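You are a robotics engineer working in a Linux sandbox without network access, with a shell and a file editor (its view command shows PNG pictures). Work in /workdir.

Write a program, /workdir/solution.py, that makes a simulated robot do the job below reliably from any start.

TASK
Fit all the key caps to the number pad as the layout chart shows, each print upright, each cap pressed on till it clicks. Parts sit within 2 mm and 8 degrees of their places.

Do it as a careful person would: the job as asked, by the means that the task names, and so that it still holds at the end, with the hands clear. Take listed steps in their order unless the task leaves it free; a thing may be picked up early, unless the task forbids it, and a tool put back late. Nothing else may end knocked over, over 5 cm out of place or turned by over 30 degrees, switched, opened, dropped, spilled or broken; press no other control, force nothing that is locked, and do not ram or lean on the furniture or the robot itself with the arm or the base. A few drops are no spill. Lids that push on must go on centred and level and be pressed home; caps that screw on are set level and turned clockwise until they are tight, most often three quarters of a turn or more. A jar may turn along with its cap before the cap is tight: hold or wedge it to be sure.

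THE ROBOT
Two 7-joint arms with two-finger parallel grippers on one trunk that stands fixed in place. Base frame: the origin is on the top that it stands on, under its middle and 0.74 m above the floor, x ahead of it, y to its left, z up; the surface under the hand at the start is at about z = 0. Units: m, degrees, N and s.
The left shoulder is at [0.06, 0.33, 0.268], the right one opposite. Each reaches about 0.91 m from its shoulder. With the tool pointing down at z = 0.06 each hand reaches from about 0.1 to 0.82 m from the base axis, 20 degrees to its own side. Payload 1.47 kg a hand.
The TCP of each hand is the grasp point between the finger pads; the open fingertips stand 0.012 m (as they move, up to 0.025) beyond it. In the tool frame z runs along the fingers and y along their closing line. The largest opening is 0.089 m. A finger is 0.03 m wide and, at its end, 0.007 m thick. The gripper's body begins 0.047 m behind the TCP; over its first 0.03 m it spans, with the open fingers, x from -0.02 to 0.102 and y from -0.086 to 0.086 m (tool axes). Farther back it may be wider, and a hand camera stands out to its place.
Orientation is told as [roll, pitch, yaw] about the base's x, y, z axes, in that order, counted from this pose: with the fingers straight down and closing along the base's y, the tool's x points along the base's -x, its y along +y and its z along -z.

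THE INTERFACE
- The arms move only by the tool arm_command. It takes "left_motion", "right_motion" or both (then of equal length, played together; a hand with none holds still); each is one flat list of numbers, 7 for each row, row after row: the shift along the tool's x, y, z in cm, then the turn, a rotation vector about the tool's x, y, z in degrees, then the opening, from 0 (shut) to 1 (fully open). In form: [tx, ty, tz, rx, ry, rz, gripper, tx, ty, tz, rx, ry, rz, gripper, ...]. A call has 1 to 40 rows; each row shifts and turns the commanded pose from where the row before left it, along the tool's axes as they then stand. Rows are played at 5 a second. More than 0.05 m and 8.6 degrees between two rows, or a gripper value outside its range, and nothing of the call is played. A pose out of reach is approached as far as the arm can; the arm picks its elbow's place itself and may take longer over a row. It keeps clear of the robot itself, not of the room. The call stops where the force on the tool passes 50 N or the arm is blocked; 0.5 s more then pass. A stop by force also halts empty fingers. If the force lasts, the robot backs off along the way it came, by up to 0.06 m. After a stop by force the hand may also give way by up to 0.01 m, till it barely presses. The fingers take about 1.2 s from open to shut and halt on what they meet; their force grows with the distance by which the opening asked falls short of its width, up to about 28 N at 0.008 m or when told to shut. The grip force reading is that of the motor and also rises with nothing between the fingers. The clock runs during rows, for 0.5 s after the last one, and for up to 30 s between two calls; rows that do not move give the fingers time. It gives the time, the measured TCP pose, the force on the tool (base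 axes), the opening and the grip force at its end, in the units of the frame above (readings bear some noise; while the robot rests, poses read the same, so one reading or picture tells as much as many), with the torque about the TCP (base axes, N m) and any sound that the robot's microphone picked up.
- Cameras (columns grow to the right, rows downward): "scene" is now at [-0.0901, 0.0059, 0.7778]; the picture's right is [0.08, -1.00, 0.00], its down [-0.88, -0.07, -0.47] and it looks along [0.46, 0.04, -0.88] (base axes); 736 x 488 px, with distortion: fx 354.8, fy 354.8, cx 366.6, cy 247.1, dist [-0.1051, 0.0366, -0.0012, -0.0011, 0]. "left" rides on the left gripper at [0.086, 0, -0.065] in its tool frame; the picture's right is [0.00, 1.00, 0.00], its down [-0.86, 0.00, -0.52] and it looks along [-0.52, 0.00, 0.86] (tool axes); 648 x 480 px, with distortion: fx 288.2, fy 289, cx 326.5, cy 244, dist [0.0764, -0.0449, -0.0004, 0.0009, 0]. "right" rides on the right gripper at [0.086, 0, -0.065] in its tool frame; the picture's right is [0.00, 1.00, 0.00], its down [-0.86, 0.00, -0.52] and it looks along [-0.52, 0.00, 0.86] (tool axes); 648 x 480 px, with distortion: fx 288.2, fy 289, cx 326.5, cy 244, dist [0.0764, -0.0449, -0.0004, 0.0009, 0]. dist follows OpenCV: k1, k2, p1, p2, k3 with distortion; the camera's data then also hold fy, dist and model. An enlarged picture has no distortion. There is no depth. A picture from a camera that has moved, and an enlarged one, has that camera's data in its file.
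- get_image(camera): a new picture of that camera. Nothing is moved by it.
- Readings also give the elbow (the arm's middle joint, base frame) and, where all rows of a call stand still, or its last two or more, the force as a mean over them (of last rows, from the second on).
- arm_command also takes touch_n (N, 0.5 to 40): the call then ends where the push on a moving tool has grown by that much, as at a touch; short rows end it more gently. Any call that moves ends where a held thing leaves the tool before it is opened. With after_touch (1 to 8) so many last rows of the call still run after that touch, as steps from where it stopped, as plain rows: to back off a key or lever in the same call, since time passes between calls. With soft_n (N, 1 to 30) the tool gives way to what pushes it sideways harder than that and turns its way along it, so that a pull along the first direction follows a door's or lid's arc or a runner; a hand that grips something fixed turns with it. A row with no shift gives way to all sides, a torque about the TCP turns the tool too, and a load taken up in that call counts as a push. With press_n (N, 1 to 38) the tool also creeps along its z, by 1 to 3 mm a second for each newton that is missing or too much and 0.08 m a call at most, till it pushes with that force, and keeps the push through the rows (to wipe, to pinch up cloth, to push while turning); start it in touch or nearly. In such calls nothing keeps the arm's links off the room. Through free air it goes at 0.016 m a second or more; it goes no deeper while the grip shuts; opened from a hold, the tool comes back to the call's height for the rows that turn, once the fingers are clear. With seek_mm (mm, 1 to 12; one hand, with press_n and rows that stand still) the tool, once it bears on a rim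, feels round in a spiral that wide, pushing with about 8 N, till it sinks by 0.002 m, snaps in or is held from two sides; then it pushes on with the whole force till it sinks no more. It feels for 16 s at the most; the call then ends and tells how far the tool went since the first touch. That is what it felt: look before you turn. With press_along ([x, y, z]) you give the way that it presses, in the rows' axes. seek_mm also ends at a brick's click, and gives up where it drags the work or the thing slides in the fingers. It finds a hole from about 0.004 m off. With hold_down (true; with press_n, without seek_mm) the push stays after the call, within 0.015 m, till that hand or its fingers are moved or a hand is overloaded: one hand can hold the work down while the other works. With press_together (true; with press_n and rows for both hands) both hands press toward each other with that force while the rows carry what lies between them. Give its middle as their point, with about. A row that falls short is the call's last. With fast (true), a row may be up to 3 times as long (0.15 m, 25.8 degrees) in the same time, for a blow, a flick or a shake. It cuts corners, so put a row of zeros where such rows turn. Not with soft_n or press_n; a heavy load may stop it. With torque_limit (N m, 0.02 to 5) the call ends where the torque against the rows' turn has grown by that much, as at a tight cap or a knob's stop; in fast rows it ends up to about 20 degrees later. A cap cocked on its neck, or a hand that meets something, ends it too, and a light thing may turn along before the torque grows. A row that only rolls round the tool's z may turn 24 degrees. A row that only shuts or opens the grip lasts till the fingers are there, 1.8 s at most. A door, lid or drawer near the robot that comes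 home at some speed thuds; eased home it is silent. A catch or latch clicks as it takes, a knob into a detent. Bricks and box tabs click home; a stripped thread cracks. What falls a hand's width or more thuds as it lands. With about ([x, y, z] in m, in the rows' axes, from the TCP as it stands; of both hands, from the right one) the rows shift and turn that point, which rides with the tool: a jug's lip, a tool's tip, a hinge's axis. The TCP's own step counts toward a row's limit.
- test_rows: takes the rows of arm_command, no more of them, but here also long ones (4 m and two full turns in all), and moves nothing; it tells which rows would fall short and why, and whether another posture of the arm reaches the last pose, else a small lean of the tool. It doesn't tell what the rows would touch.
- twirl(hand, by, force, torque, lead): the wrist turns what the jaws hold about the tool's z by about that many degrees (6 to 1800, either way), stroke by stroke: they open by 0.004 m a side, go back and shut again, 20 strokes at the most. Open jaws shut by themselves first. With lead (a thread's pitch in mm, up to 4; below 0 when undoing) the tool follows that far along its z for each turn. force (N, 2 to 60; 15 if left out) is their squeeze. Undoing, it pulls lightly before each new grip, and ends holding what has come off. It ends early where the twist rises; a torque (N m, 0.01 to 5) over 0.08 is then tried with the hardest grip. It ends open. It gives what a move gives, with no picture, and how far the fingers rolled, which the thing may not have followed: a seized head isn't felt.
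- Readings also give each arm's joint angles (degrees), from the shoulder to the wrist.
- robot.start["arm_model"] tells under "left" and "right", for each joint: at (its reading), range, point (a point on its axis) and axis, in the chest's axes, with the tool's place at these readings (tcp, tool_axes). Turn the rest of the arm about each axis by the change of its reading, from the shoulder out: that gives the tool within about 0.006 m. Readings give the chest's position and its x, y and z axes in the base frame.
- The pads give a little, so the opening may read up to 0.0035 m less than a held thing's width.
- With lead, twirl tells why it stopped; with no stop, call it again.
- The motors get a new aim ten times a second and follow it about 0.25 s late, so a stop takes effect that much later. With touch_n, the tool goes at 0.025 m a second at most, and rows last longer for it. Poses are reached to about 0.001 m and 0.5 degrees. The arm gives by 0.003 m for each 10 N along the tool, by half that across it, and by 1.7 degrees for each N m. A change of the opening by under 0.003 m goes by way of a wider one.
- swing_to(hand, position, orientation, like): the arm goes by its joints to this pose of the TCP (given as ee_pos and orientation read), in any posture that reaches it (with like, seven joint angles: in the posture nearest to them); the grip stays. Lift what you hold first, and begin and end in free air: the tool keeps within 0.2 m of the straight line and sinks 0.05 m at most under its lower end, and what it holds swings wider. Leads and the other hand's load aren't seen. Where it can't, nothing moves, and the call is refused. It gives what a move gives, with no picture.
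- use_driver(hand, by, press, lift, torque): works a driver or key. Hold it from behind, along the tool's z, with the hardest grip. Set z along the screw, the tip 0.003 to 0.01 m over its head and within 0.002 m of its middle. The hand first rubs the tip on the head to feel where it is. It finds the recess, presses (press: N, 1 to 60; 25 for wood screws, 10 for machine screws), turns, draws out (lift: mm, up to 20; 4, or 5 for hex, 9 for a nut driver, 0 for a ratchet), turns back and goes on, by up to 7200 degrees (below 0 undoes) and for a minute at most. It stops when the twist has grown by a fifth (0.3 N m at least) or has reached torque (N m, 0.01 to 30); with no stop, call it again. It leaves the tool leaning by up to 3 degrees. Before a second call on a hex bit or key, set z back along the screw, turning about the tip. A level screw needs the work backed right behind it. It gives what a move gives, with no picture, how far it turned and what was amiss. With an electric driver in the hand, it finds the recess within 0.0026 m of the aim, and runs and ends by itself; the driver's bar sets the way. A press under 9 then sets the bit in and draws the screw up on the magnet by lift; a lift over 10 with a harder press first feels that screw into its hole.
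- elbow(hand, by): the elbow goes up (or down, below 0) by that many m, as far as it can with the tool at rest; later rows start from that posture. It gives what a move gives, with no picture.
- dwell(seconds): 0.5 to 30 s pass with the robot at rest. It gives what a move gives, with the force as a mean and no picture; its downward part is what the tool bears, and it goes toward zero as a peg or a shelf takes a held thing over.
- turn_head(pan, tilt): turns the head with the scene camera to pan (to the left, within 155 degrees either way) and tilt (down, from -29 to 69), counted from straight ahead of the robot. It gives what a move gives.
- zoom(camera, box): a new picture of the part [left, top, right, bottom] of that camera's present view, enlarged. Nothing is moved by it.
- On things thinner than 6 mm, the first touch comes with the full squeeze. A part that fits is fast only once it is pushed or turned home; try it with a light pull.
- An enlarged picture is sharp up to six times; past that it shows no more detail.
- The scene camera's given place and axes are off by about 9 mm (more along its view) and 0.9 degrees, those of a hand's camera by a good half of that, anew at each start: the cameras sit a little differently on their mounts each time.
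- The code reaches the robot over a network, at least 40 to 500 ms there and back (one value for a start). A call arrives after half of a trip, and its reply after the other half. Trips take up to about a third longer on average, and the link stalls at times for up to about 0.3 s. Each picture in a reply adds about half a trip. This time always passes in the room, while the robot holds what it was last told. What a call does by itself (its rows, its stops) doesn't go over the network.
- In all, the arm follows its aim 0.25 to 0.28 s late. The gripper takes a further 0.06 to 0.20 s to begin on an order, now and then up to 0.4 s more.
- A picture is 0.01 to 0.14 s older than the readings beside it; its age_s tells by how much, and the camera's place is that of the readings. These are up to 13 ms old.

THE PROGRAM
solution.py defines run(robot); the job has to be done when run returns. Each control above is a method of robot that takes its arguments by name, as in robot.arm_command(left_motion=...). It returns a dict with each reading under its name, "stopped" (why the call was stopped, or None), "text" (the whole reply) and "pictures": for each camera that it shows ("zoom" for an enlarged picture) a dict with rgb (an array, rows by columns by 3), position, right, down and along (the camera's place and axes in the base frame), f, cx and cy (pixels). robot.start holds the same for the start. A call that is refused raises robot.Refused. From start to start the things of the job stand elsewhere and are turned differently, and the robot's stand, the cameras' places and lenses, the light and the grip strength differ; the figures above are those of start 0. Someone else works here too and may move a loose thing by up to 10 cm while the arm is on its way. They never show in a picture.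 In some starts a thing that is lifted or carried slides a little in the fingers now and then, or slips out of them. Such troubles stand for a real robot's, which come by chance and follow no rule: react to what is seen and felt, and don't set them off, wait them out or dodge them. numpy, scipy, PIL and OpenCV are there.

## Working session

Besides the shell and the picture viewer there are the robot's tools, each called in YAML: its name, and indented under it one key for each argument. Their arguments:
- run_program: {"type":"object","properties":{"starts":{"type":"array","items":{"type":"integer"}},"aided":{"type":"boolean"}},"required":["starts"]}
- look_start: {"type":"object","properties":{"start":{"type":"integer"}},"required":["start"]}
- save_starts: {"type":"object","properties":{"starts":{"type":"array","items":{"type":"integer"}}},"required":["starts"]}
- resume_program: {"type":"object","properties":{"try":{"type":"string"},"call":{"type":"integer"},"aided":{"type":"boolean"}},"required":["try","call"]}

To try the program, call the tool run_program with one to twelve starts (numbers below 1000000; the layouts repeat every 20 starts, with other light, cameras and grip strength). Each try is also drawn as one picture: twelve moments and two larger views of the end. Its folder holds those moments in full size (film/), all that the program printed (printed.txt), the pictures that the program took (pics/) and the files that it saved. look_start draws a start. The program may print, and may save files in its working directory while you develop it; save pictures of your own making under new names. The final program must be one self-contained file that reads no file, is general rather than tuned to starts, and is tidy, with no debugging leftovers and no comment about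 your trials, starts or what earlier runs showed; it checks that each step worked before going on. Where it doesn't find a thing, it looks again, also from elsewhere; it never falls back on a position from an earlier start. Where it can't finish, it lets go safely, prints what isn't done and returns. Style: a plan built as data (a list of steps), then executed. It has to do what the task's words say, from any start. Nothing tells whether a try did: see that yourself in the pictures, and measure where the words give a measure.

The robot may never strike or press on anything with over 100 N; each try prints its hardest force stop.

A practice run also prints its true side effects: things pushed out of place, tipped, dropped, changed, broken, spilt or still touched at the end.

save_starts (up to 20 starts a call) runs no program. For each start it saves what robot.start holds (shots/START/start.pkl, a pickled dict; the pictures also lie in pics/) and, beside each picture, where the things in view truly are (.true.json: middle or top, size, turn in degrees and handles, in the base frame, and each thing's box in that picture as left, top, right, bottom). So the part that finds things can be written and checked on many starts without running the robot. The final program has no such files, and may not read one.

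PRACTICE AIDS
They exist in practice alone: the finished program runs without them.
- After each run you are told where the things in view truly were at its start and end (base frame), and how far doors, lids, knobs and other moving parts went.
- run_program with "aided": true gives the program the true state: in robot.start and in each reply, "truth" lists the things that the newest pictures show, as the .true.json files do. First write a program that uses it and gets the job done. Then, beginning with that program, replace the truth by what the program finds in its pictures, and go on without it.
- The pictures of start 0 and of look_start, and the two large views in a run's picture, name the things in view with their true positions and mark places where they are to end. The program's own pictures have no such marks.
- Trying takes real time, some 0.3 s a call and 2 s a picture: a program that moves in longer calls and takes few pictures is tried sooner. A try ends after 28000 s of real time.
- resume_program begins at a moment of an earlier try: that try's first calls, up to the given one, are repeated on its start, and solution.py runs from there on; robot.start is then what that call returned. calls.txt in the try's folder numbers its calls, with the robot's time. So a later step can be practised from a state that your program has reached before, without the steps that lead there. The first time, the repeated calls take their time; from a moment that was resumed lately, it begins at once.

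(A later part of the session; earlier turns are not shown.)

View /workdir/v/a.png

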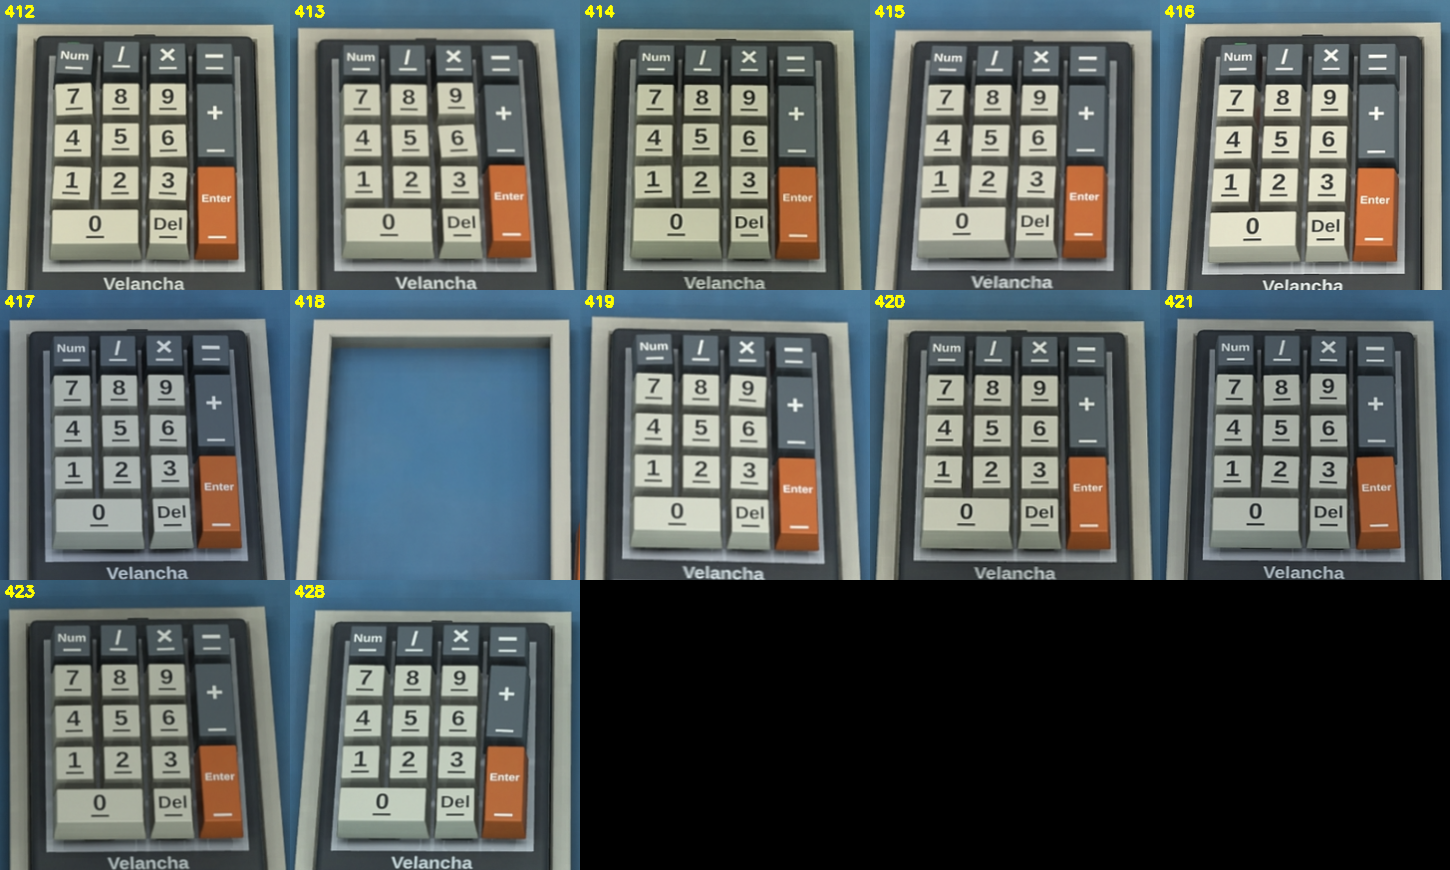

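```bash
cd /workdir && wc -l src/*.py && cat src/p7_job.py
```

```text
   52 src/dev_tail.py
   83 src/p0_head.py
  193 src/p1_view.py
  266 src/p2_caps.py
  117 src/p3_chart.py
  156 src/p4_table.py
  135 src/p5_grasp.py
  208 src/p6_arm.py
  707 src/p7_job.py
 1917 total


# ---------------------------------------------------------------- the job

TRAVEL_HEIGHT = 0.105
PATIENCE = 9                # surveys in a row without a cap fitted, before giving up
SETBACKS = 14               # the same for failed steps


def key_name(key):
    column, row, _, _ = KEYS[key]
    return f"the key in row {int(row) + 1}, column {int(column) + 1}"


def spot_name(point):
    return f"x = {point[0]:.3f}, y = {point[1]:.3f}"


def box_round(middle, half, heights):
    return box_points(middle[0] + half[0] * np.array([-1, 1]), middle[1] + half[1] * np.array([-1, 1]), heights)


class Job:
    """The steps of the plan.  A step may return further steps, which are done next."""

    def __init__(self, robot):
        self.robot = robot
        self.head = Head(robot)
        self.arms = {hand: Arm(robot, hand) for hand in SHOULDERS}
        self.pad = self.chart = self.table = self.chart_sight = None
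        self.rough_pad = None   # the pad as the head camera places it
        self.stem_sights = {}
        self.bare_pad = {}      # each camera's first views of the pad, in the pad's frame
        self.clicked = set()    # the keys at which a click was heard
        self.fitted = set()     # the keys whose caps are known to be home
        self.loose = []         # the caps that the last survey saw lying about
        self.visits = []        # where a hand has looked for a cap
        self.tried = []         # the poses in which caps have been gripped
        self.tried_seats = []   # and the tool's axes with which each was brought to its stem
        self.held = None        # the cap in the hand, in the tool's frame
        self.moves = 0          # how often the present cap has been put down
        self.failed_presses = [0] * len(KEYS)
        self.idle_surveys = self.setbacks = 0

    # ------------------------------------------------------------ getting ready

    def park(self, hand):
        """Rise, by the first way that is in reach, and swing aside."""
        arm = self.arms[hand]
        if arm.place[2] < 0.22:
            start, axes = arm.aim
            stage, level = self.stage_for(start), tool_axes(tool_yaw(axes))
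            raised = [(np.r_[stage[:2], 0.24], level, arm.opening)]
            ways = (self.way_out(arm) + raised, [(stage, level, arm.opening)] + raised,
                    [(np.r_[start[:2], 0.24], axes, arm.opening)], [(self.clear_over(start), axes, arm.opening)])
            path = next(filter(arm.can_follow, ways), None)
            if path:
                arm.follow(path)
        arm.park()

    def find_things(self):
        """Find the pad and the chart with the head camera."""
        self.head.error = np.zeros(6)
        for pan, tilt in ((0, 58), (0, 50), (20, 58), (-20, 58)):
            self.robot.turn_head(pan=pan, tilt=tilt)
            whole = self.head.look()
            self.pad = self.chart_sight = None
            for across in (0, 0.3, -0.3):
                middle = whole.on_level(whole.centre + [0, 30], 0)[:2] + [0, across]
                view = self.head.look(box_round(middle, (0.25, 0.3), [0]))
                self.pad = self.rough_pad = find_pad(view, middle, (0.2, 0.25), range(-180, 180, 3))
                if self.pad:
                    break
            if self.pad is None:
                continue
            for across in (0, 0.15, -0.15):
                behind = self.pad.middle + [0.25, across]
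                view = self.head.look(box_round(behind, (0.09, 0.22), [0]).tolist() + [[*behind + [0.09, 0], 0.28]])
                mapping = chart_homography(view.rgb)
                if mapping is None:
                    continue
                view = self.head.look(view.on_level(mapped(mapping, (1.5, 2.2) + RING * (2.8, 3.4)), 0))
                mapping = chart_homography(view.rgb)
                if mapping is not None:
                    self.chart_sight, self.chart = (view, mapping), Chart(view, mapping)
                    return
        raise Setback("the pad or the chart can't be found")

    def pad_views(self, arm, pad, margin=0.0):
        """Pictures of the whole pad from a hand's camera, from one side after another."""
        for swing, pitch in ((90, 25), (0, 0), (180, 0), (135, 10), (45, 10)):
            axes = tool_axes(pad.yaw + arm.side * swing, pitch)
            sight = CAMERA_PLACE + 0.18 * turn("y", -CAMERA_LEAN)[:, 2]
            path = self.route(arm, np.r_[pad.middle, STEM_RED] - axes @ sight, axes, FULL_OPENING)
            if arm.reaches(path):
                arm.follow(path + path[-1:])
                arm.wait_for_fingers()
                yield arm.camera.look(box_round(pad.middle, np.add((0.065, 0.06), margin), [STEM_RED]))

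    def locate_pad(self, hand):
        """Place the pad more closely than the head camera does, by a wide view from a hand."""
        self.arms[hand].camera.error, rough = np.zeros(6), self.rough_pad
        for view in self.pad_views(self.arms[hand], rough, 0.07):
            pad = find_pad(view, rough.middle, (0.07, 0.07), rough.yaw + np.arange(-6, 7))
            note("locate", rough, pad)  #DEV
            if pad and len(stem_pixels(view, pad)) >= 14:
                self.pad = pad
                return
        raise Setback(f"the {hand} camera doesn't show the pad")

    def sight_stems(self, hand):
        """Show a hand's camera the stems from three sides."""
        sights = []
        self.arms[hand].camera.error = np.zeros(6)
        for view in self.pad_views(self.arms[hand], self.pad):
            pad = find_pad(view, self.pad.middle, (0.035, 0.035), self.pad.yaw + np.arange(-4, 5))
            pixels = stem_pixels(view, pad) if pad else {}
            keep("stems", view, hand=hand, count=len(pixels))  #DEV
            if len(pixels) >= 10:
                sights.append((view, pixels))
            if len(sights) >= 3:
                _, pad, miss = calibrate(sights, self.pad, (4, 0.6))
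                note("calib", hand, pad.middle * 1000, round(pad.yaw, 2), round(miss * 1000, 2))  #DEV
                if miss < 0.7 * MM:
                    self.stem_sights[hand] = sights, pad
                    return
        raise Setback(f"the {hand} camera can't be calibrated on the stems")

    def map_table(self):
        """Agree on the pad's place, correct all cameras by it, and measure the mat and the chart."""
        pads = [pad for _, pad in self.stem_sights.values()]
        rough = self.rough_pad
        self.pad = Pad(np.mean([pad.middle for pad in pads], axis=0), np.mean([pad.yaw for pad in pads]))
        for hand, (sights, _) in self.stem_sights.items():
            self.arms[hand].camera.error = error = calibrate(sights, self.pad, (4, 0.6), pad_known=True)[0]
            self.bare_pad[hand] = [view.moved(error).seen_from(*self.pad.frame()) for view, _ in sights]
        view = self.head.look(box_round(rough.middle, (0.08, 0.07), [STEM_RED]))
        pixels = stem_pixels(view, find_pad(view, rough.middle, (0.01, 0.01), rough.yaw + np.arange(-3, 4)) or rough)
        if len(pixels) < 10:
            raise Setback("the head camera doesn't show the stems")
        self.head.error = error = calibrate([(view, pixels)], self.pad, (7, 0.6), pad_known=True)[0]
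        self.bare_pad["head"], self.rough_pad = view.moved(error).seen_from(*self.pad.frame()), self.pad
        mat = find_mat(self.head.look(box_round(self.pad.middle, (0.22, 0.42), [0])), self.pad)
        if mat is None:
            raise Setback("the mat can't be found")
        view, mapping = self.chart_sight
        self.chart = Chart(view.moved(error), mapping)
        self.table = Table(self.pad, mat, self.chart)
        keep("chart", view.moved(error), mapping=mapping, pad=vars(self.pad), mat=vars(mat))  #DEV
        note("table", self.pad, mat, self.chart.normal, self.chart.foot.ravel())  #DEV

    def measure_pad(self, hand, rough):
        """Measure a pad that has been moved, by its rim, with a hand's camera."""
        for view in self.pad_views(self.arms[hand], rough):
            known = min(self.bare_pad[hand], key=lambda known: length(known.place - rough.local(view.place)))
            pad, likeness = follow_pad(view, known, rough, 0.25 * MM, 28, np.arange(-3, 3.1, 0.25))
            note("measure pad", rough, pad, likeness)  #DEV
            if likeness > 0.8 and length(known.place - pad.local(view.place)) < 20 * MM:
                self.pad, self.rough_pad, self.table = pad, rough, replace(self.table, pad=pad)
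                return
        raise Setback("the pad can't be measured where it stands now")

    # ------------------------------------------------------------ planning

    def survey(self):
        """Look over the table with the head camera, and plan the work that is left."""
        self.idle_surveys, self.moves = self.idle_surveys + 1, 0
        rough = self.moved_pad()
        if rough and self.idle_surveys <= PATIENCE:
            print(f"The pad has been moved to {spot_name(rough.middle)}.")
            hand = self.hand_for(rough.middle)
            self.visits.append(rough.middle)
            return [("measure_pad", hand, rough), ("park", hand), ("survey",)]
        doubts = self.doubts_on_pad()
        if len(self.fitted) == len(KEYS) or self.idle_surveys > PATIENCE:
            note("last survey; doubts", [d.place * 1000 for d in doubts])  #DEV
            for doubt in doubts:
                print(f"The pad doesn't look as it should at {spot_name(doubt.place)}.")
            return []
        self.loose, mat = [], self.table.mat
        half = np.ptp(mat.world(RING * mat.half, 0), axis=0)[:2] / 2 + (0.09 if self.idle_surveys < 3 else 0.2)
        counts = np.ceil(half / (0.13, 0.16))
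        for i, j in product(*(np.arange(1 - count, count, 2) for count in counts)):
            self.scan(self.head, mat.middle + half / counts * (i, j), half / counts)
        targets = [cap for cap in self.loose if cap.score > (0.45 if self.idle_surveys < 2 else 0.2)]
        targets = best_first(targets)[:len(KEYS) - len(self.fitted) + self.idle_surveys]
        note("survey", len(self.fitted), "fitted; doubts", [d.place * 1000 for d in doubts], "loose", np.array([cap.score for cap in best_first(self.loose)][:20 - len(self.fitted)]))  #DEV
        plan = self.plan_for(doubts + targets)
        if len(doubts + targets) < len(KEYS) - len(self.fitted) and self.idle_surveys in (3, 5):
            plan += [(step, hand) for hand in self.arms for step in ("search", "park")]
        return plan + [("survey",)]

    def scan(self, camera, middle, half):
        """Add the caps in a stretch of the table to those known."""
        view = camera.look(box_round(middle, half + 0.02, [0, 0.025]))
        keep("scan", view, middle=middle, half=half)  #DEV
        self.loose += self.table.loose_caps(view, middle, half + 5 * MM, [cap for cap in self.loose if cap.score > 0.2])

    def plan_for(self, caps):
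        """Steps for these caps: any astray on the pad first, then hand by hand, the easy ones first."""
        def order(cap):
            awkward = cap.tilt() > 5 or self.table.mat.outside(cap.place) > 0
            distance = length(cap.place[:2] - self.pad.middle)
            return not self.table.on_pad(cap.place), self.hand_for(cap.place), awkward, distance

        plan = []
        for hand, group in groupby(sorted(caps, key=order), key=lambda cap: self.hand_for(cap.place)):
            plan += [("inspect_pad", hand, cap.place) if self.table.on_pad(cap.place) else ("inspect", hand, cap)
                     for cap in group] + [("park", hand)]
        return plan

    def visits_to(self, point):
        return sum(length(visit[:2] - point[:2]) < 15 * MM for visit in self.visits)

    def hand_for(self, point):
        """The nearer hand, unless its own shoulder cramps it; every second time the other one, if it reaches."""
        hands = sorted(SHOULDERS, key=lambda hand: length(point[:2] - SHOULDERS[hand]))
        near, far = (length(point[:2] - SHOULDERS[hand]) for hand in hands)
        return hands[int(far < 0.8 and (self.visits_to(point) + (near < 0.21)) % 2)]

    def moved_pad(self):
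        """The pad as the head camera places it, if that isn't where it stood before."""
        before = self.rough_pad
        view = self.head.look(box_round(before.middle, (0.2, 0.2), [CASE_TOP]))
        pad, likeness = follow_pad(view, self.bare_pad["head"], before, MM, 130, range(-40, 41, 2))
        note("pad watch", (pad.middle - before.middle) * 1000, pad.yaw - before.yaw, "%.2f" % likeness)  #DEV
        moved = length(pad.middle - before.middle) > 1.9 * MM or abs(pad.yaw - before.yaw) > 1.9
        return pad if moved and likeness > 0.6 else None

    def doubts_on_pad(self):
        """Places where the pad doesn't look as it should: a print missing, a stem covered, something astray."""
        view = self.head.look(box_round(self.pad.middle, (0.08, 0.07), [STEM_RED]))
        keep("pad", view, fitted=sorted(self.fitted))  #DEV
        grid = level_grid(self.pad.middle, (0.085, 0.085), MM, STEM_TOP + 5 * MM)
        change = tones(view.colours(grid, blur=2)) - tones(self.bare_pad["head"].colours(self.pad.local(grid), blur=2))
        change -= np.median(change, axis=(0, 1))
        explained = np.zeros(grid.shape[:2], np.uint8)
        for cap in self.fitted_caps():
            cap.silhouette(explained, view.cells(grid))
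        lighter = change.mean(2)
        odd = (lighter > 0.2) | (lighter < -0.6) | (length(change - lighter[..., None]) > 0.1)
        odd = smooth(odd & (cv2.dilate(explained, np.ones((5, 5))) == 0), 6)
        points = list(grid[(odd > 0.2) & (odd == cv2.dilate(odd, np.ones((25, 25))))])
        for key, stem in enumerate(self.pad.stems(grid[0, 0, 2])):
            if not self.looks_right(view, key) and all(length(stem - point) > 22 * MM for point in points):
                points.append(stem)
        return [Cap(SQUARE, point, np.eye(3)) for point in points if self.table.on_pad(point)]

    def search(self, hand):
        """Look from above at the places round the mat that the head camera sees badly."""
        arm, mat = self.arms[hand], self.table.mat
        self.loose = []
        for along, across in ((-1.3, 0.1), (-1.3, 0.6), (-0.7, 1.15), (0.5, 1.15), (0.9, 0.7), (0.8, 0.2), (-0.2, 0.4)):
            middle = mat.world(mat.half * (along, across * arm.side), 0)[:2]
            place = np.r_[middle, 0.2]
            for twist in (180, 120, 240):
                path = self.route(arm, place, tool_axes(arm.bearing(place) + arm.side * twist, 10), FULL_OPENING)
                if arm.reaches(path):
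                    arm.follow(path)
                    self.scan(arm.camera, middle, np.array([0.11, 0.11]))
                    break
        return [("inspect", hand, cap) for cap in best_first(self.loose)[:3] if cap.score > 0.45]
< truncated lines 274-459 >
...ngth(other.place - cap.place) < 0.16]
        options, refused = grasps(cap, near, far, ROOMY), []
        if not options or self.visits_to(cap.place) > 1:
            options += grasps(cap, near, far, TIGHT)
        for grasp in sorted(options, key=cost):
            if any(np.allclose(axes, grasp.axes) for axes in refused):
                continue
            path = self.route(arm, grasp.above(), grasp.axes, grasp.opening)
            if arm.reaches(path + [(grasp.place, grasp.axes, grasp.opening)]):
                note("  grasp cost %.1f yaw %.0f pitch %.0f" % (grasp.cost, tool_yaw(grasp.axes), np.degrees(np.arcsin(grasp.axes[2, 0]))), (cap.place - grasp.place) @ grasp.axes * 1000, round(grasp.opening * 1000), grasp.pitch_down, "key", cap.key)  #DEV
                return grasp
            refused.append(grasp.axes)
        raise Skip(f"the {arm.hand} hand finds no grip on the cap at {spot_name(cap.place)}")

    # ------------------------------------------------------------ handling one cap

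    def pick(self, hand, cap, grasp):
        """Close the fingers on a cap, check that they hold something of its width, and lift it."""
        arm = self.arms[hand]
        self.tried.append((grasp.place, grasp.axes))
        arm.follow(self.route(arm, grasp.above(), grasp.axes, grasp.opening))
        arm.settle(grasp.above(), grasp.axes, np.array([1.2, 1.0, 3]) * MM)
        arm.wait_for_fingers()
        blocked = (arm.follow([(grasp.place, grasp.axes, grasp.opening)], touch=4)
                   or arm.settle(grasp.place, grasp.axes, np.array([1.5, 1.3, 0.6]) * MM, touch=4))
        if blocked and length(arm.place - grasp.place) > 2 * MM:
            raise Setback("the fingers met something on their way to a cap")
        arm.grip(0)
        if not -6 * MM < arm.width - grasp.width < 2 * MM:
            raise Setback(f"the fingers shut to {arm.width / MM:.0f} mm, not on the cap's {grasp.width / MM:.0f} mm")
        held = cap.seen_from(arm.place, arm.axes)
        across = held.axes[:, np.abs(held.axes[1]).argmax()]
        squaring = Rotation.from_rotvec(np.cross(across * np.sign(across[1]), [0, 1, 0])).as_matrix()
        if self.table.on_pad(cap.place) and arm.follow([(arm.aim[0] + 8 * MM * UP, arm.aim[1], 0)], 2 * MM, touch=8):
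            raise Setback("the cap on the pad holds fast")
        self.held = replace(held, place=held.place * [1, 0, 1], axes=squaring @ held.axes)
        arm.follow([(arm.aim[0] + 8 * MM * UP, grasp.axes, 0), (grasp.above() + 8 * MM * UP, grasp.axes, 0)])
        self.check_hold(arm)

    def check_hold(self, arm):
        if arm.width < 5 * MM:
            raise Slip("the cap slipped out of the fingers")

    def in_hand(self, arm):
        """The held cap in the base frame."""
        return self.held.seen_from(-arm.place @ arm.axes, arm.axes.T)

    def over_stem(self, axes, foot):
        """The place of the TCP that has the held cap over its stem, with its foot at a height."""
        return self.pad.cap(self.held.key, foot).place - axes @ self.held.place

    def carry(self, hand):
        """Carry the cap over its stem, and look whether the stem is free and the cap is still held as it was."""
        arm, key = self.arms[hand], self.held.key
        axes = self.seat_axes(self.in_hand(arm), arm.axes)
        self.tried_seats.append((key, axes))
        arm.follow(self.route(arm, self.clear_over(self.over_stem(axes, LOOSE_FOOT)), axes, 0))
        self.check_hold(arm)
        view = arm.camera.look(np.vstack([arm.place + (self.held.corners() - [3 * MM, 0, 0]) @ arm.axes.T,
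                                          box_round(self.pad.stems()[key], (0.012, 0.012), [STEM_RED])]))
        keep("held", view, place=arm.place, axes=arm.axes, held=(self.held.place, self.held.axes), key=key)  #DEV
        if not self.stem_shows(view, key):
            raise Setback(f"the stem of {key_name(key)} doesn't show")
        view = view.seen_from(arm.place, arm.axes)
        seen = EdgeFit([view], self.held.place, 3 * MM).refine(self.held, HELD)
        read = self.chart.read([view], seen)
        note("  held", (seen.place - self.held.place) * 1000, "lean %.1f score %.2f" % (180 - seen.tilt(), seen.score), "key", read and read.key, self.chart.last, "w", arm.width)  #DEV
        if not read or read.key != key or seen.tilt() < 174 or length(seen.place - self.held.place) > 1.5 * MM:
            raise Setback("the cap has moved in the fingers")
        self.held = replace(self.held, place=(self.held.place + 2 * seen.place) / 3 * [1, 0, 1])

    def seat(self, hand):
        """Lower the cap onto its stem and let go."""
        arm, key = self.arms[hand], self.held.key
        axes, tolerance = self.square_axes(arm.axes), np.array([0.6, 0.6, 2]) * MM
        high, low = (self.over_stem(axes, foot) for foot in (SEATED_FOOT + CAP_HEIGHT + 5 * MM, STEM_TOP + 2.5 * MM))
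        for _ in range(2):
            arm.follow([(high, axes, 0)])
            arm.settle(high, axes, 1.5 * tolerance)
            self.check_hold(arm)
            snaps = arm.snaps
            if not (arm.follow([(low, axes, 0)], 4 * MM, touch=2.5) or arm.settle(low, axes, tolerance, touch=2.5)):
                arm.follow([(self.over_stem(axes, LOOSE_FOOT - MM), axes, 0)], MM, touch=2)
            miss = arm.place - self.over_stem(axes, LOOSE_FOOT)
            note("  seat miss", miss @ axes * 1000, "w", arm.width, "snaps", arm.snaps - snaps)  #DEV
            if arm.snaps > snaps:
                self.clicked.add(key)
            self.check_hold(arm)
            if key in self.clicked or (miss[2] < 5.5 * MM and length(miss[:2]) < 1.8 * MM):
                break
        else:
            raise Setback(f"the cap doesn't go down on {key_name(key)}")
        self.held, self.failed_presses[key] = None, 0
        opening = arm.width + 6 * MM
        arm.follow([(*arm.aim, opening)] * 2 + [(arm.aim[0] + 12 * MM * UP, axes, opening)], 6 * MM)

    def check_seat(self, hand, key):
        """Look at the cap on its stem before pressing it."""
        arm, seat = self.arms[hand], self.pad.cap(key, LOOSE_FOOT)
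        arm.follow([(seat.place + 0.08 * UP, self.square_axes(arm.axes), 0)] * 2)
        view = arm.camera.look(box_round(seat.place, (0.025, 0.025), [seat.place[2]]))
        keep("seat", view, key=key, fitted=sorted(self.fitted))  #DEV
        if not self.rests_on_stem(view, key):
            raise Setback(f"the cap doesn't sit square on {key_name(key)}")

    def press(self, hand, key):
        """Press a cap with the shut fingertips till it clicks: flat, or else with their edge alone."""
        arm = self.arms[hand]
        self.failed_presses[key] += 1
        top = self.pad.stems(SEATED_FOOT + PRESSED_HEIGHT)[key]
        for pitch, force in ((0, 20), (10, 20), (10, 25)):
            axes = self.square_axes(arm.axes, pitch)
            home = top - axes @ [-FINGER_EDGE * (pitch > 0), 0, fingertip(0)]
            arm.follow(self.route(arm, home + 7 * MM * UP, axes, 0))
            arm.settle(home + 7 * MM * UP, axes, np.array([1.2, 1.0, 2]) * MM)
            arm.wait_for_fingers()
            snaps = arm.snaps
            if arm.follow([(home + 3.2 * MM * UP, axes, 0)], 1.5 * MM, touch=2) and arm.place[2] > home[2] + 2.5 * MM:
                raise Setback(f"the cap on {key_name(key)} stands {(arm.place - home)[2] / MM:.1f} mm proud")
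            arm.follow([(home - 0.55 * MM * force * UP, axes, 0)], MM, touch=force)
            proud = arm.place[2] - home[2]
            arm.follow([(self.clear_over(home), axes, 0)])
            note("  pressed %.1f" % (proud * 1000), "pitch", pitch, "snaps", arm.snaps - snaps)  #DEV
            if arm.snaps > snaps:
                self.clicked.add(key)
            if key in self.clicked and -2 * MM < proud < 1.8 * MM:
                self.fitted.add(key)
                self.idle_surveys = self.setbacks = self.moves = 0
                return
        raise Setback(f"the cap on {key_name(key)} didn't click home")

    def free_places(self, arm, pitch):
        """Places on the mat for the held cap, each with the pose that sets it there, the best first."""
        mat, options = self.table.mat, []
        others = [cap for cap in self.loose if cap.score > 0.3]
        obstacles = others + self.table.pad_blocks() + self.fitted_caps() + [self.chart]
        parts = np.vstack([self.held.corners(), finger_points(0.015, 0.02) + UP * fingertip(arm.width)])
        handy = SHOULDERS[arm.hand] + [0.3, -0.15 * arm.side]
        for along, across, twist in product((-0.4, -0.15, 0.1, 0.35), (0.4, 0.5, 0.6, 0.7), range(60, 301, 30)):
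            spot = mat.world(mat.half * (along, across * arm.side), MAT_TOP)
            axes = tool_axes(arm.bearing(spot) + arm.side * twist, pitch)
            place = spot - axes @ self.held.place * [1, 1, 0] - (parts @ axes[2]).min() * UP
            span = min(arm.span(*pose) for pose in self.way_up(place - 0.03 * axes[:, 2], axes))
            if span < 0.19 or clearance(place + hand_points(0.045) @ axes.T, obstacles) < 12 * MM:
                continue
            room = min([0.07] + [length((cap.place - spot)[:2]) for cap in others])
            effort = arm.swing(arm.aim, (place, axes)) / 90 + length(spot[:2] - handy) / 0.1 + 2 * self.visits_to(spot)
            facing = axes @ self.held.axes[:, 2]
            if abs(facing[2]) < 0.7:
                effort += max(0.0, abs(arm.twist(spot, tool_axes(heading(-facing))) - 180) - 90) / 10
            options.append((effort - room / 0.005, spot, place, axes))
        return [option[1:] for option in sorted(options, key=lambda option: option[0])]

    def is_free(self, arm, spot):
        """Whether the hand's camera shows bare mat round a spot below the hand."""
        view = arm.camera.look(box_round(spot, (0.04, 0.04), [MAT_TOP]))
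        keep("spot", view, spot=spot)  #DEV
        grid = level_grid(spot[:2], (0.04, 0.04), MM, MAT_TOP)
        hidden = np.zeros(grid.shape[:2], np.uint8)
        self.in_hand(arm).silhouette(hidden, view.cells(grid))
        in_view = (length(grid - spot) < 0.035) & ((grid - spot) @ arm.axes[:, 0] > -0.008)
        in_view &= cv2.dilate(hidden, np.ones((11, 11))) == 0
        return np.mean(self.table.oddness(view, grid)[in_view] > 2) < 0.05

    def put_down(self, hand, pitch):
        """Put the held cap on a free part of the mat, tipping it by the tool's pitch."""
        arm, taken = self.arms[hand], []
        self.moves += 1
        for spot, place, axes in self.free_places(arm, pitch)[:60]:
            if any(length(spot - other) < 0.04 for other in taken) or not arm.reaches(self.route(arm, place, axes, 0)):
                continue
            arm.follow(self.route(arm, self.clear_over(spot), tool_axes(tool_yaw(axes)), 0))
            self.check_hold(arm)
            if not self.is_free(arm, spot):
                taken.append(spot)
                continue
            arm.follow(self.route(arm, place + 0.015 * UP, axes, 0))
            self.check_hold(arm)
            arm.follow([(place - 6 * MM * UP, axes, 0)], 2 * MM, touch=2.5)
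            note("  put down", spot * 1000, "yaw %.0f pitch %d" % (tool_yaw(axes), pitch), (arm.place - place) * 1000)  #DEV
            cap, self.held = self.in_hand(arm), None
            opening, raised = arm.width + 12 * MM, arm.aim[0] + MM * UP
            leaving = [(raised, axes, opening), (raised - 0.03 * axes[:, 2], axes, opening)]
            arm.follow([(*arm.aim, opening)] * 2 + leaving, 0.01)
            return [("inspect", hand, replace(cap, place=spot + 7 * MM * UP))]
        raise Setback("there is no free place for the cap")

    def let_go(self, hand):
        """Free a hand where it is: lower what it holds till it touches, open and rise."""
        arm, held, self.held = self.arms[hand], self.held, None
        arm.aim = arm.place, arm.axes
        if held is not None and arm.width > 5 * MM:
            arm.follow([(np.r_[arm.place[:2], 0.02], arm.axes, 0)], touch=2.5)
        gripping = arm.opening == 0 and arm.width > 3 * MM
        opening = min(FULL_OPENING, arm.width + 5 * MM) if gripping else arm.opening
        arm.follow([(*arm.aim, opening)] * 2 + [(arm.place - 0.03 * arm.axes[:, 2], arm.axes, opening)], 0.015)

    def empty(self, hand):
        """Open a shut hand wide, low over the mat: a cap that has slipped may still lie between the knuckles."""
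        arm, mat = self.arms[hand], self.table.mat
        if arm.opening > 0:
            return
        place = mat.world(mat.half * (0, 0.55 * arm.side), 0.08)
        twist = np.clip(arm.twist(*arm.aim), 90, 270)
        path = self.route(arm, place, tool_axes(arm.bearing(place) + arm.side * twist), 0)
        if arm.reaches(path):
            arm.follow(path)
        arm.grip(FULL_OPENING)
        arm.wait_for_fingers()

    # ------------------------------------------------------------ when a step fails

    def recovery(self, step, details, trouble):
        """The plan that frees the hand after a failed step and takes the work up again."""
        self.setbacks += 1
        if isinstance(trouble, Slip):
            self.held = None
        if self.setbacks > SETBACKS:
            return []
        hands = [detail for detail in details[:1] if detail in self.arms]
        if self.table is None:
            return [("let_go", hand) for hand in hands if step != "let_go"] + PLAN
        if self.held is not None and step != "put_down":
            freeing = [("put_down", hand, 0) for hand in hands]
        else:
            freeing = [(way, hand) for hand in hands for way in ("let_go", "empty") if way != step]
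        return freeing + [("park", hand) for hand in hands] + [("survey",)]


PLAN = [("park", "left"), ("park", "right"), ("find_things",), ("locate_pad", "left"),
        ("sight_stems", "left"), ("park", "left"), ("sight_stems", "right"), ("park", "right"),
        ("map_table",), ("survey",)]


def execute(job, plan):
    """Do the steps of a plan in turn, with those that they add, and plan anew where one fails."""
    while plan:
        dev_step(job, plan)  #DEV
        step, *details = plan.pop(0)
        try:
            plan = (getattr(job, step)(*details) or []) + plan
        except Skip as trouble:
            print(f"Step {step}: {trouble}.")
            job.moves = 0
        except (Setback, job.robot.Refused) as trouble:
            print(f"Step {step}: {trouble}.")
            plan = job.recovery(step, details, trouble)


def run(robot):
    robot = dev_robot(robot)  #DEV
    job = Job(robot)
    dev_start(job)  #DEV
    execute(job, list(PLAN))
    if job.setbacks > SETBACKS:
        for hand in job.arms:
            execute(job, [("let_go", hand), ("park", hand)])
    missing = [key_name(key) for key in range(len(KEYS)) if key not in job.fitted]
    print("Not fitted: " + "; ".join(missing) + "." if missing else "All caps are fitted and have clicked home.")
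    dev_end()  #DEV
```

```bash
cd /workdir && cat src/p6_arm.py && ls runs/024_start418 && grep -n heard runs/024_start418/trace.txt | cut -c1-200 | tail -30
```

```text
# ---------------------------------------------------------------- the robot

class Setback(Exception):
    """A step's check failed; the work goes on from a new look at the table."""


class Slip(Setback):
    """The cap has left the fingers."""


class Skip(Exception):
    """A cap has to be left for now; the plan goes on with the next one."""


class Camera:
    """One of the robot's cameras, with what is known of its mounting error."""

    def __init__(self, robot, name, pose):
        self.robot, self.name, self.pose = robot, name, pose
        self.lens = robot.start["pictures"][name]
        self.size = np.array(self.lens["rgb"].shape[1::-1])
        self.error = np.zeros(6)

    def zoom(self, box):
        """An enlarged picture, with the camera where it is meant to be mounted."""
        picture = self.robot.zoom(camera=self.name, box=[float(edge) for edge in box])["pictures"]["zoom"]
        ZOOMS.append(self.name)  #DEV
        centre = np.array([picture["cx"], picture["cy"]])
        return View(picture["rgb"], picture["f"], centre, *self.pose(picture))

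    def look(self, points=None):
        """A picture that just holds the given points, or the whole view."""
        low, high = np.zeros(2), self.size
        if points is not None:
            whole = View(None, self.lens["f"], np.array([self.lens["cx"], self.lens["cy"]]), *self.pose(None))
            at = whole.moved(self.error).pixels(np.reshape(points, (-1, 3)))
            half = self.size * np.clip(1.05 * (np.ptp(at, axis=0) / self.size).max(), 1 / 6, 1) / 2
            middle = np.clip((at.min(0) + at.max(0)) / 2, half, self.size - half)
            low, high = middle - half, middle + half
        return self.zoom(np.r_[low, high]).moved(self.error)


class Head(Camera):
    def __init__(self, robot):
        super().__init__(robot, "scene", self.mount)
        self.mounted = None

    def mount(self, picture):
        if picture is not None:
            self.mounted = np.array(picture["position"]), np.c_[picture["right"], picture["down"], picture["along"]]
        return self.mounted


class Arm:
    """Moves one hand to poses in the base frame, making up for its sag."""
    TWIST = (22, 338)       # the wrist's range, counted from the direction in which the arm reaches
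    SPAN = (0.15, 0.64)     # the elbow's range, as the distance from shoulder to wrist
    ROW_SHIFT, ROW_TURN = 0.045, 8.0

    def __init__(self, robot, hand):
        self.robot, self.hand = robot, hand
        self.side = 1 if hand == "left" else -1
        self.camera = Camera(robot, hand, self.camera_pose)
        self.snaps = 0
        self.read(robot.start)
        self.aim, self.opening = (self.place, self.axes), FULL_OPENING

    def read(self, reply):
        self.place = np.array(reply[f"{self.hand}_ee_pos"], float)
        self.axes = turn("xyz", reply[f"{self.hand}_orientation"]) @ DOWNWARD
        self.width = reply[f"{self.hand}_gripper_width"]
        self.joints = reply[f"{self.hand}_joint angles"]
        self.snaps += sum("heard" in line and ("snap" in line or "click" in line)
                          for line in reply.get("text", "").splitlines())

    def camera_pose(self, _picture):
        mounted = turn("y", -CAMERA_LEAN) @ turn("z", 90)
        return self.place + self.axes @ CAMERA_PLACE, self.axes @ mounted

    def bearing(self, place):
        return heading(place[:2] - SHOULDERS[self.hand])

    def twist(self, place, axes):
        return self.side * (tool_yaw(axes) - self.bearing(place)) % 360

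    def span(self, place, axes):
        """About how far the wrist is from the shoulder in a pose."""
        apart = (np.r_[SHOULDERS[self.hand], SHOULDER_HEIGHT] - place) @ axes + WRIST_BEHIND * UP
        return np.hypot(length(apart[:2]) - WRIST_ASIDE, apart[2])

    def can_take(self, place, axes):
        """Whether a pose is worth testing."""
        return (self.TWIST[0] < self.twist(place, axes) < self.TWIST[1]
                and self.SPAN[0] < self.span(place, axes) < self.SPAN[1])

    def line(self, start, goal, count):
        """Places along a line that bends round the shoulder where it would pass too close."""
        shoulder = SHOULDERS[self.hand]
        radius = min(TURNING_ROOM, length(start[:2] - shoulder), length(goal[:2] - shoulder))
        return np.array([away_from(shoulder, radius, place) for place in np.linspace(start, goal, count + 1)])

    def rows(self, path, shift):
        """The rows along a path of (place, axes, opening); the wrist turns the way that its range allows."""
        rows, (place, axes) = [], self.aim
        for goal, goal_axes, opening in path:
            yaws = [self.bearing(p) + self.side * self.twist(p, a) for p, a in ((place, axes), (goal, goal_axes))]
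            lean, goal_lean = (turn("z", -yaw) @ a for yaw, a in zip(yaws, (axes, goal_axes)))
            leaning = Rotation.from_matrix(lean.T @ goal_lean).as_rotvec()
            swing = yaws[1] - yaws[0]
            count = int(np.ceil(max(20 * length(np.diff(self.line(place, goal, 20), axis=0)).max() / shift, 0.1,
                                    (abs(swing) + np.degrees(length(leaning))) / self.ROW_TURN)))
            for share, step in zip(np.arange(1, count + 1) / count, np.diff(self.line(place, goal, count), axis=0)):
                turned = turn("z", yaws[0] + share * swing) @ lean @ Rotation.from_rotvec(share * leaning).as_matrix()
                rows.append([*(100 * step @ axes), *Rotation.from_matrix(axes.T @ turned).as_rotvec(degrees=True),
                             min(1.0, opening / FULL_OPENING)])
                axes = turned
            place = goal
        return np.array(rows).round(4)

    def reaches(self, path):
        """Whether the arm can follow a path to a pose that it can well take."""
        return (self.can_take(*path[-1][:2]) and all(clear_of_pedestals(*pose) for pose in path[-2:])
                and self.can_follow(path))

    def can_follow(self, path):
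        """Whether the arm can follow a path, by the robot's own test."""
        rows = self.rows(path, self.ROW_SHIFT)
        while len(rows) > 40:
            rows = np.array([joined(*pair) for pair in zip(rows[:-1:2], rows[1::2])] + list(rows[len(rows) // 2 * 2:]))
        reply = self.robot.test_rows(**{f"{self.hand}_motion": rows.ravel().tolist()})
        if "every row is in reach" not in reply["text"]: note("  test", reply["text"][:150])  #DEV
        return "every row is in reach" in reply["text"]

    def follow(self, path, shift=ROW_SHIFT, touch=None):
        """Follow a path; with a force given, stop at a touch and tell whether there was one."""
        rows, options = self.rows(path, shift), {"touch_n": touch} if touch else {}
        for first in range(0, len(rows), 40):
            part = rows[first:first + 40]
            reply = self.robot.arm_command(**{f"{self.hand}_motion": part.ravel().tolist()}, **options)
            self.read(reply)
            self.opening = part[-1, 6] * FULL_OPENING
            trace(self, path, reply)  #DEV
            trouble = reply["stopped"] or ("out of reach" in reply["text"] and "out of reach")
            if trouble:
                self.aim = self.place, self.axes
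                if touch and "as was asked" in trouble:
                    return True
                if "left the tool" in trouble:
                    raise Slip("the cap slipped out of the fingers")
                raise Setback(f"the {self.hand} arm stopped: {trouble}")
        place, axes, _ = path[-1]
        askew = Rotation.from_matrix(axes.T @ self.axes).as_rotvec()
        self.aim = place + 0.6 * (self.place - place), axes @ Rotation.from_rotvec(0.6 * askew).as_matrix()
        if length(self.place - place) > 12 * MM or length(askew) > 0.1:
            self.aim = self.place, self.axes
            raise Setback(f"the {self.hand} hand is not where it was sent")
        return False

    def settle(self, place, axes, tolerance, touch=None):
        """Close in on a pose till it is met within a tolerance along each of the tool's axes."""
        for _ in range(6):
            if np.all(np.abs((self.place - place) @ axes) <= tolerance):
                break
            if self.follow([(place, axes, self.opening)], touch=touch):
                return True
        return False

    def grip(self, opening):
        """Move the fingers alone."""
        self.follow([(*self.aim, opening)] * 2)

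    def wait_for_fingers(self):
        for _ in range(3):
            if abs(self.width - self.opening) > 1.5 * MM:
                self.grip(self.opening)

    def swing(self, start, goal):
        """How far the wrist turns between two poses."""
        return abs(self.twist(*goal) - self.twist(*start))

    def park(self):
        """Swing to the side, with the elbow out of the head camera's way."""
        place = np.array([0.33, 0.44 * self.side, 0.30])
        reply = self.robot.swing_to(hand=self.hand, position=place.tolist(), orientation=[0, 0, 120 * self.side],
                                    like=[38, -54, -39, 136, -30, 91, -48])
        self.read(reply)
        trace(self, [(place, tool_axes(120 * self.side), 0)], reply)  #DEV
        self.aim = self.place, self.axes


def away_from(middle, radius, place):
    """A place, moved outward on its level if it lies within a circle."""
    offset = place[:2] - middle
    return np.r_[middle + offset * max(1, radius / length(offset)), place[2]]


def clear_of_pedestals(place, axes, opening):
    """Whether the gripper stays off both pedestals; the robot's own test leaves out the opening."""
    body = box_points([-0.02, 0, 0.02], np.linspace(-1, 1, 9) * (0.042 + opening / 2), [-0.03, -0.077])
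    return all(length((place + body @ axes.T)[:, :2] - middle).min() > PEDESTAL for middle in SHOULDERS.values())


def joined(first, second):
    """One row that does what two rows do in turn."""
    turns = Rotation.from_rotvec([first[3:6], second[3:6]], degrees=True)
    return np.r_[first[:3] + turns[0].apply(second[:3]), (turns[0] * turns[1]).as_rotvec(degrees=True), second[6]]
calls.txt
film
film.png
kept.pkl
log.txt
pics
printed.txt
solution.py
states
trace.txt
48:l 79.5 [383.8  77.4  72.6] e [ 0.7 -1.2 11.2] [0.1, -0.1, 0.0] F [-0.2, -0.1, 2.7] w 0.0 j [ 144  -16 -108  140  -26   38 -123] stopped in row 10 (left hand): the force on the tool changed by as mu
78:l 111.0 [382.5  39.   72.5] e [-0.6 -1.5 11.1] [-0.1, 0.3, 90.0] F [0.7, 0.3, 1.9] w 0.0 j [103  17 -61 135  24  39 -66] stopped in row 13 (left hand): the force on the tool changed by as much as w
110:l 142.9 [345.4  78.1  72.4] e [ 0.4 -0.4 11. ] [-0.1, 0.0, 89.9] F [-0.5, -0.5, 2.2] w 0.0 j [134  11 -91 146  20  36 -63] stopped in row 10 (left hand): the force on the tool changed by as much a
124:l 158.8 [220.3  91.9  84.5] e [-0.7  0.7 -1.1] [-0.5, 0.2, 66.8] F [-0.8, 0.4, 0.4] w 0.0 j [ 80 -23 -27 164 -17  37 -45] stopped in row 2 (left hand): the held thing left the tool; the commanded 
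125:  sound heard: thud
145:l 191.0 [290.6  25.5 104.9] e [-54.6 -14.9  -0.1] [0.2, 0.1, 102.8] F [0.2, 0.6, -0.8] w 0.0 j [ 91  -6 -38 145  -6  40 -20] stopped in row 16 (left hand): the held thing left the tool; the comman
146:  sound heard: thud
181:l 237.6 [344.9  58.7  72.4] e [-0.1 -0.8 11. ] [0.4, 0.2, 0.1] F [-0.5, -0.5, 2.1] w 0.0003 j [ 147   -8 -104  144  -14   36 -126] stopped in row 9 (left hand): the force on the tool changed by as
227:l 285.1 [364.2  59.7  72.7] e [ 0.2  0.2 11.3] [-0.3, 0.0, 89.9] F [-0.2, -0.3, 0.8] w 0.0001 j [ 81   5 -39 142   5  34 -52] stopped in row 13 (left hand): the force on the tool changed by as muc
274:l 343.5 [325.2  78.3  72.6] e [-0.7 -0.2 11.2] [0.0, 0.0, 180.0] F [-0.5, 0.3, 1.3] w 0.0 j [ 71  -3 -28 150  -3  33  46] stopped in row 11 (left hand): the force on the tool changed by as much as
318:l 398.9 [325.3  58.6  72.4] e [-0.6 -0.9 11. ] [0.0, 0.1, -89.9] F [0.6, 0.0, 2.0] w 0.0001 j [ 55  -1  -9 147   0  34 136] stopped in row 12 (left hand): the force on the tool changed by as much 
356:l 448.6 [355.1  22.3  81.5] e [ 0.5  0.9 -0.2] [0.1, -0.1, 179.9] F [-0.2, -1.3, 0.2] w 0.0212 j [ 89   8 -42 137   9  38  40]  ['heard: snap']
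```

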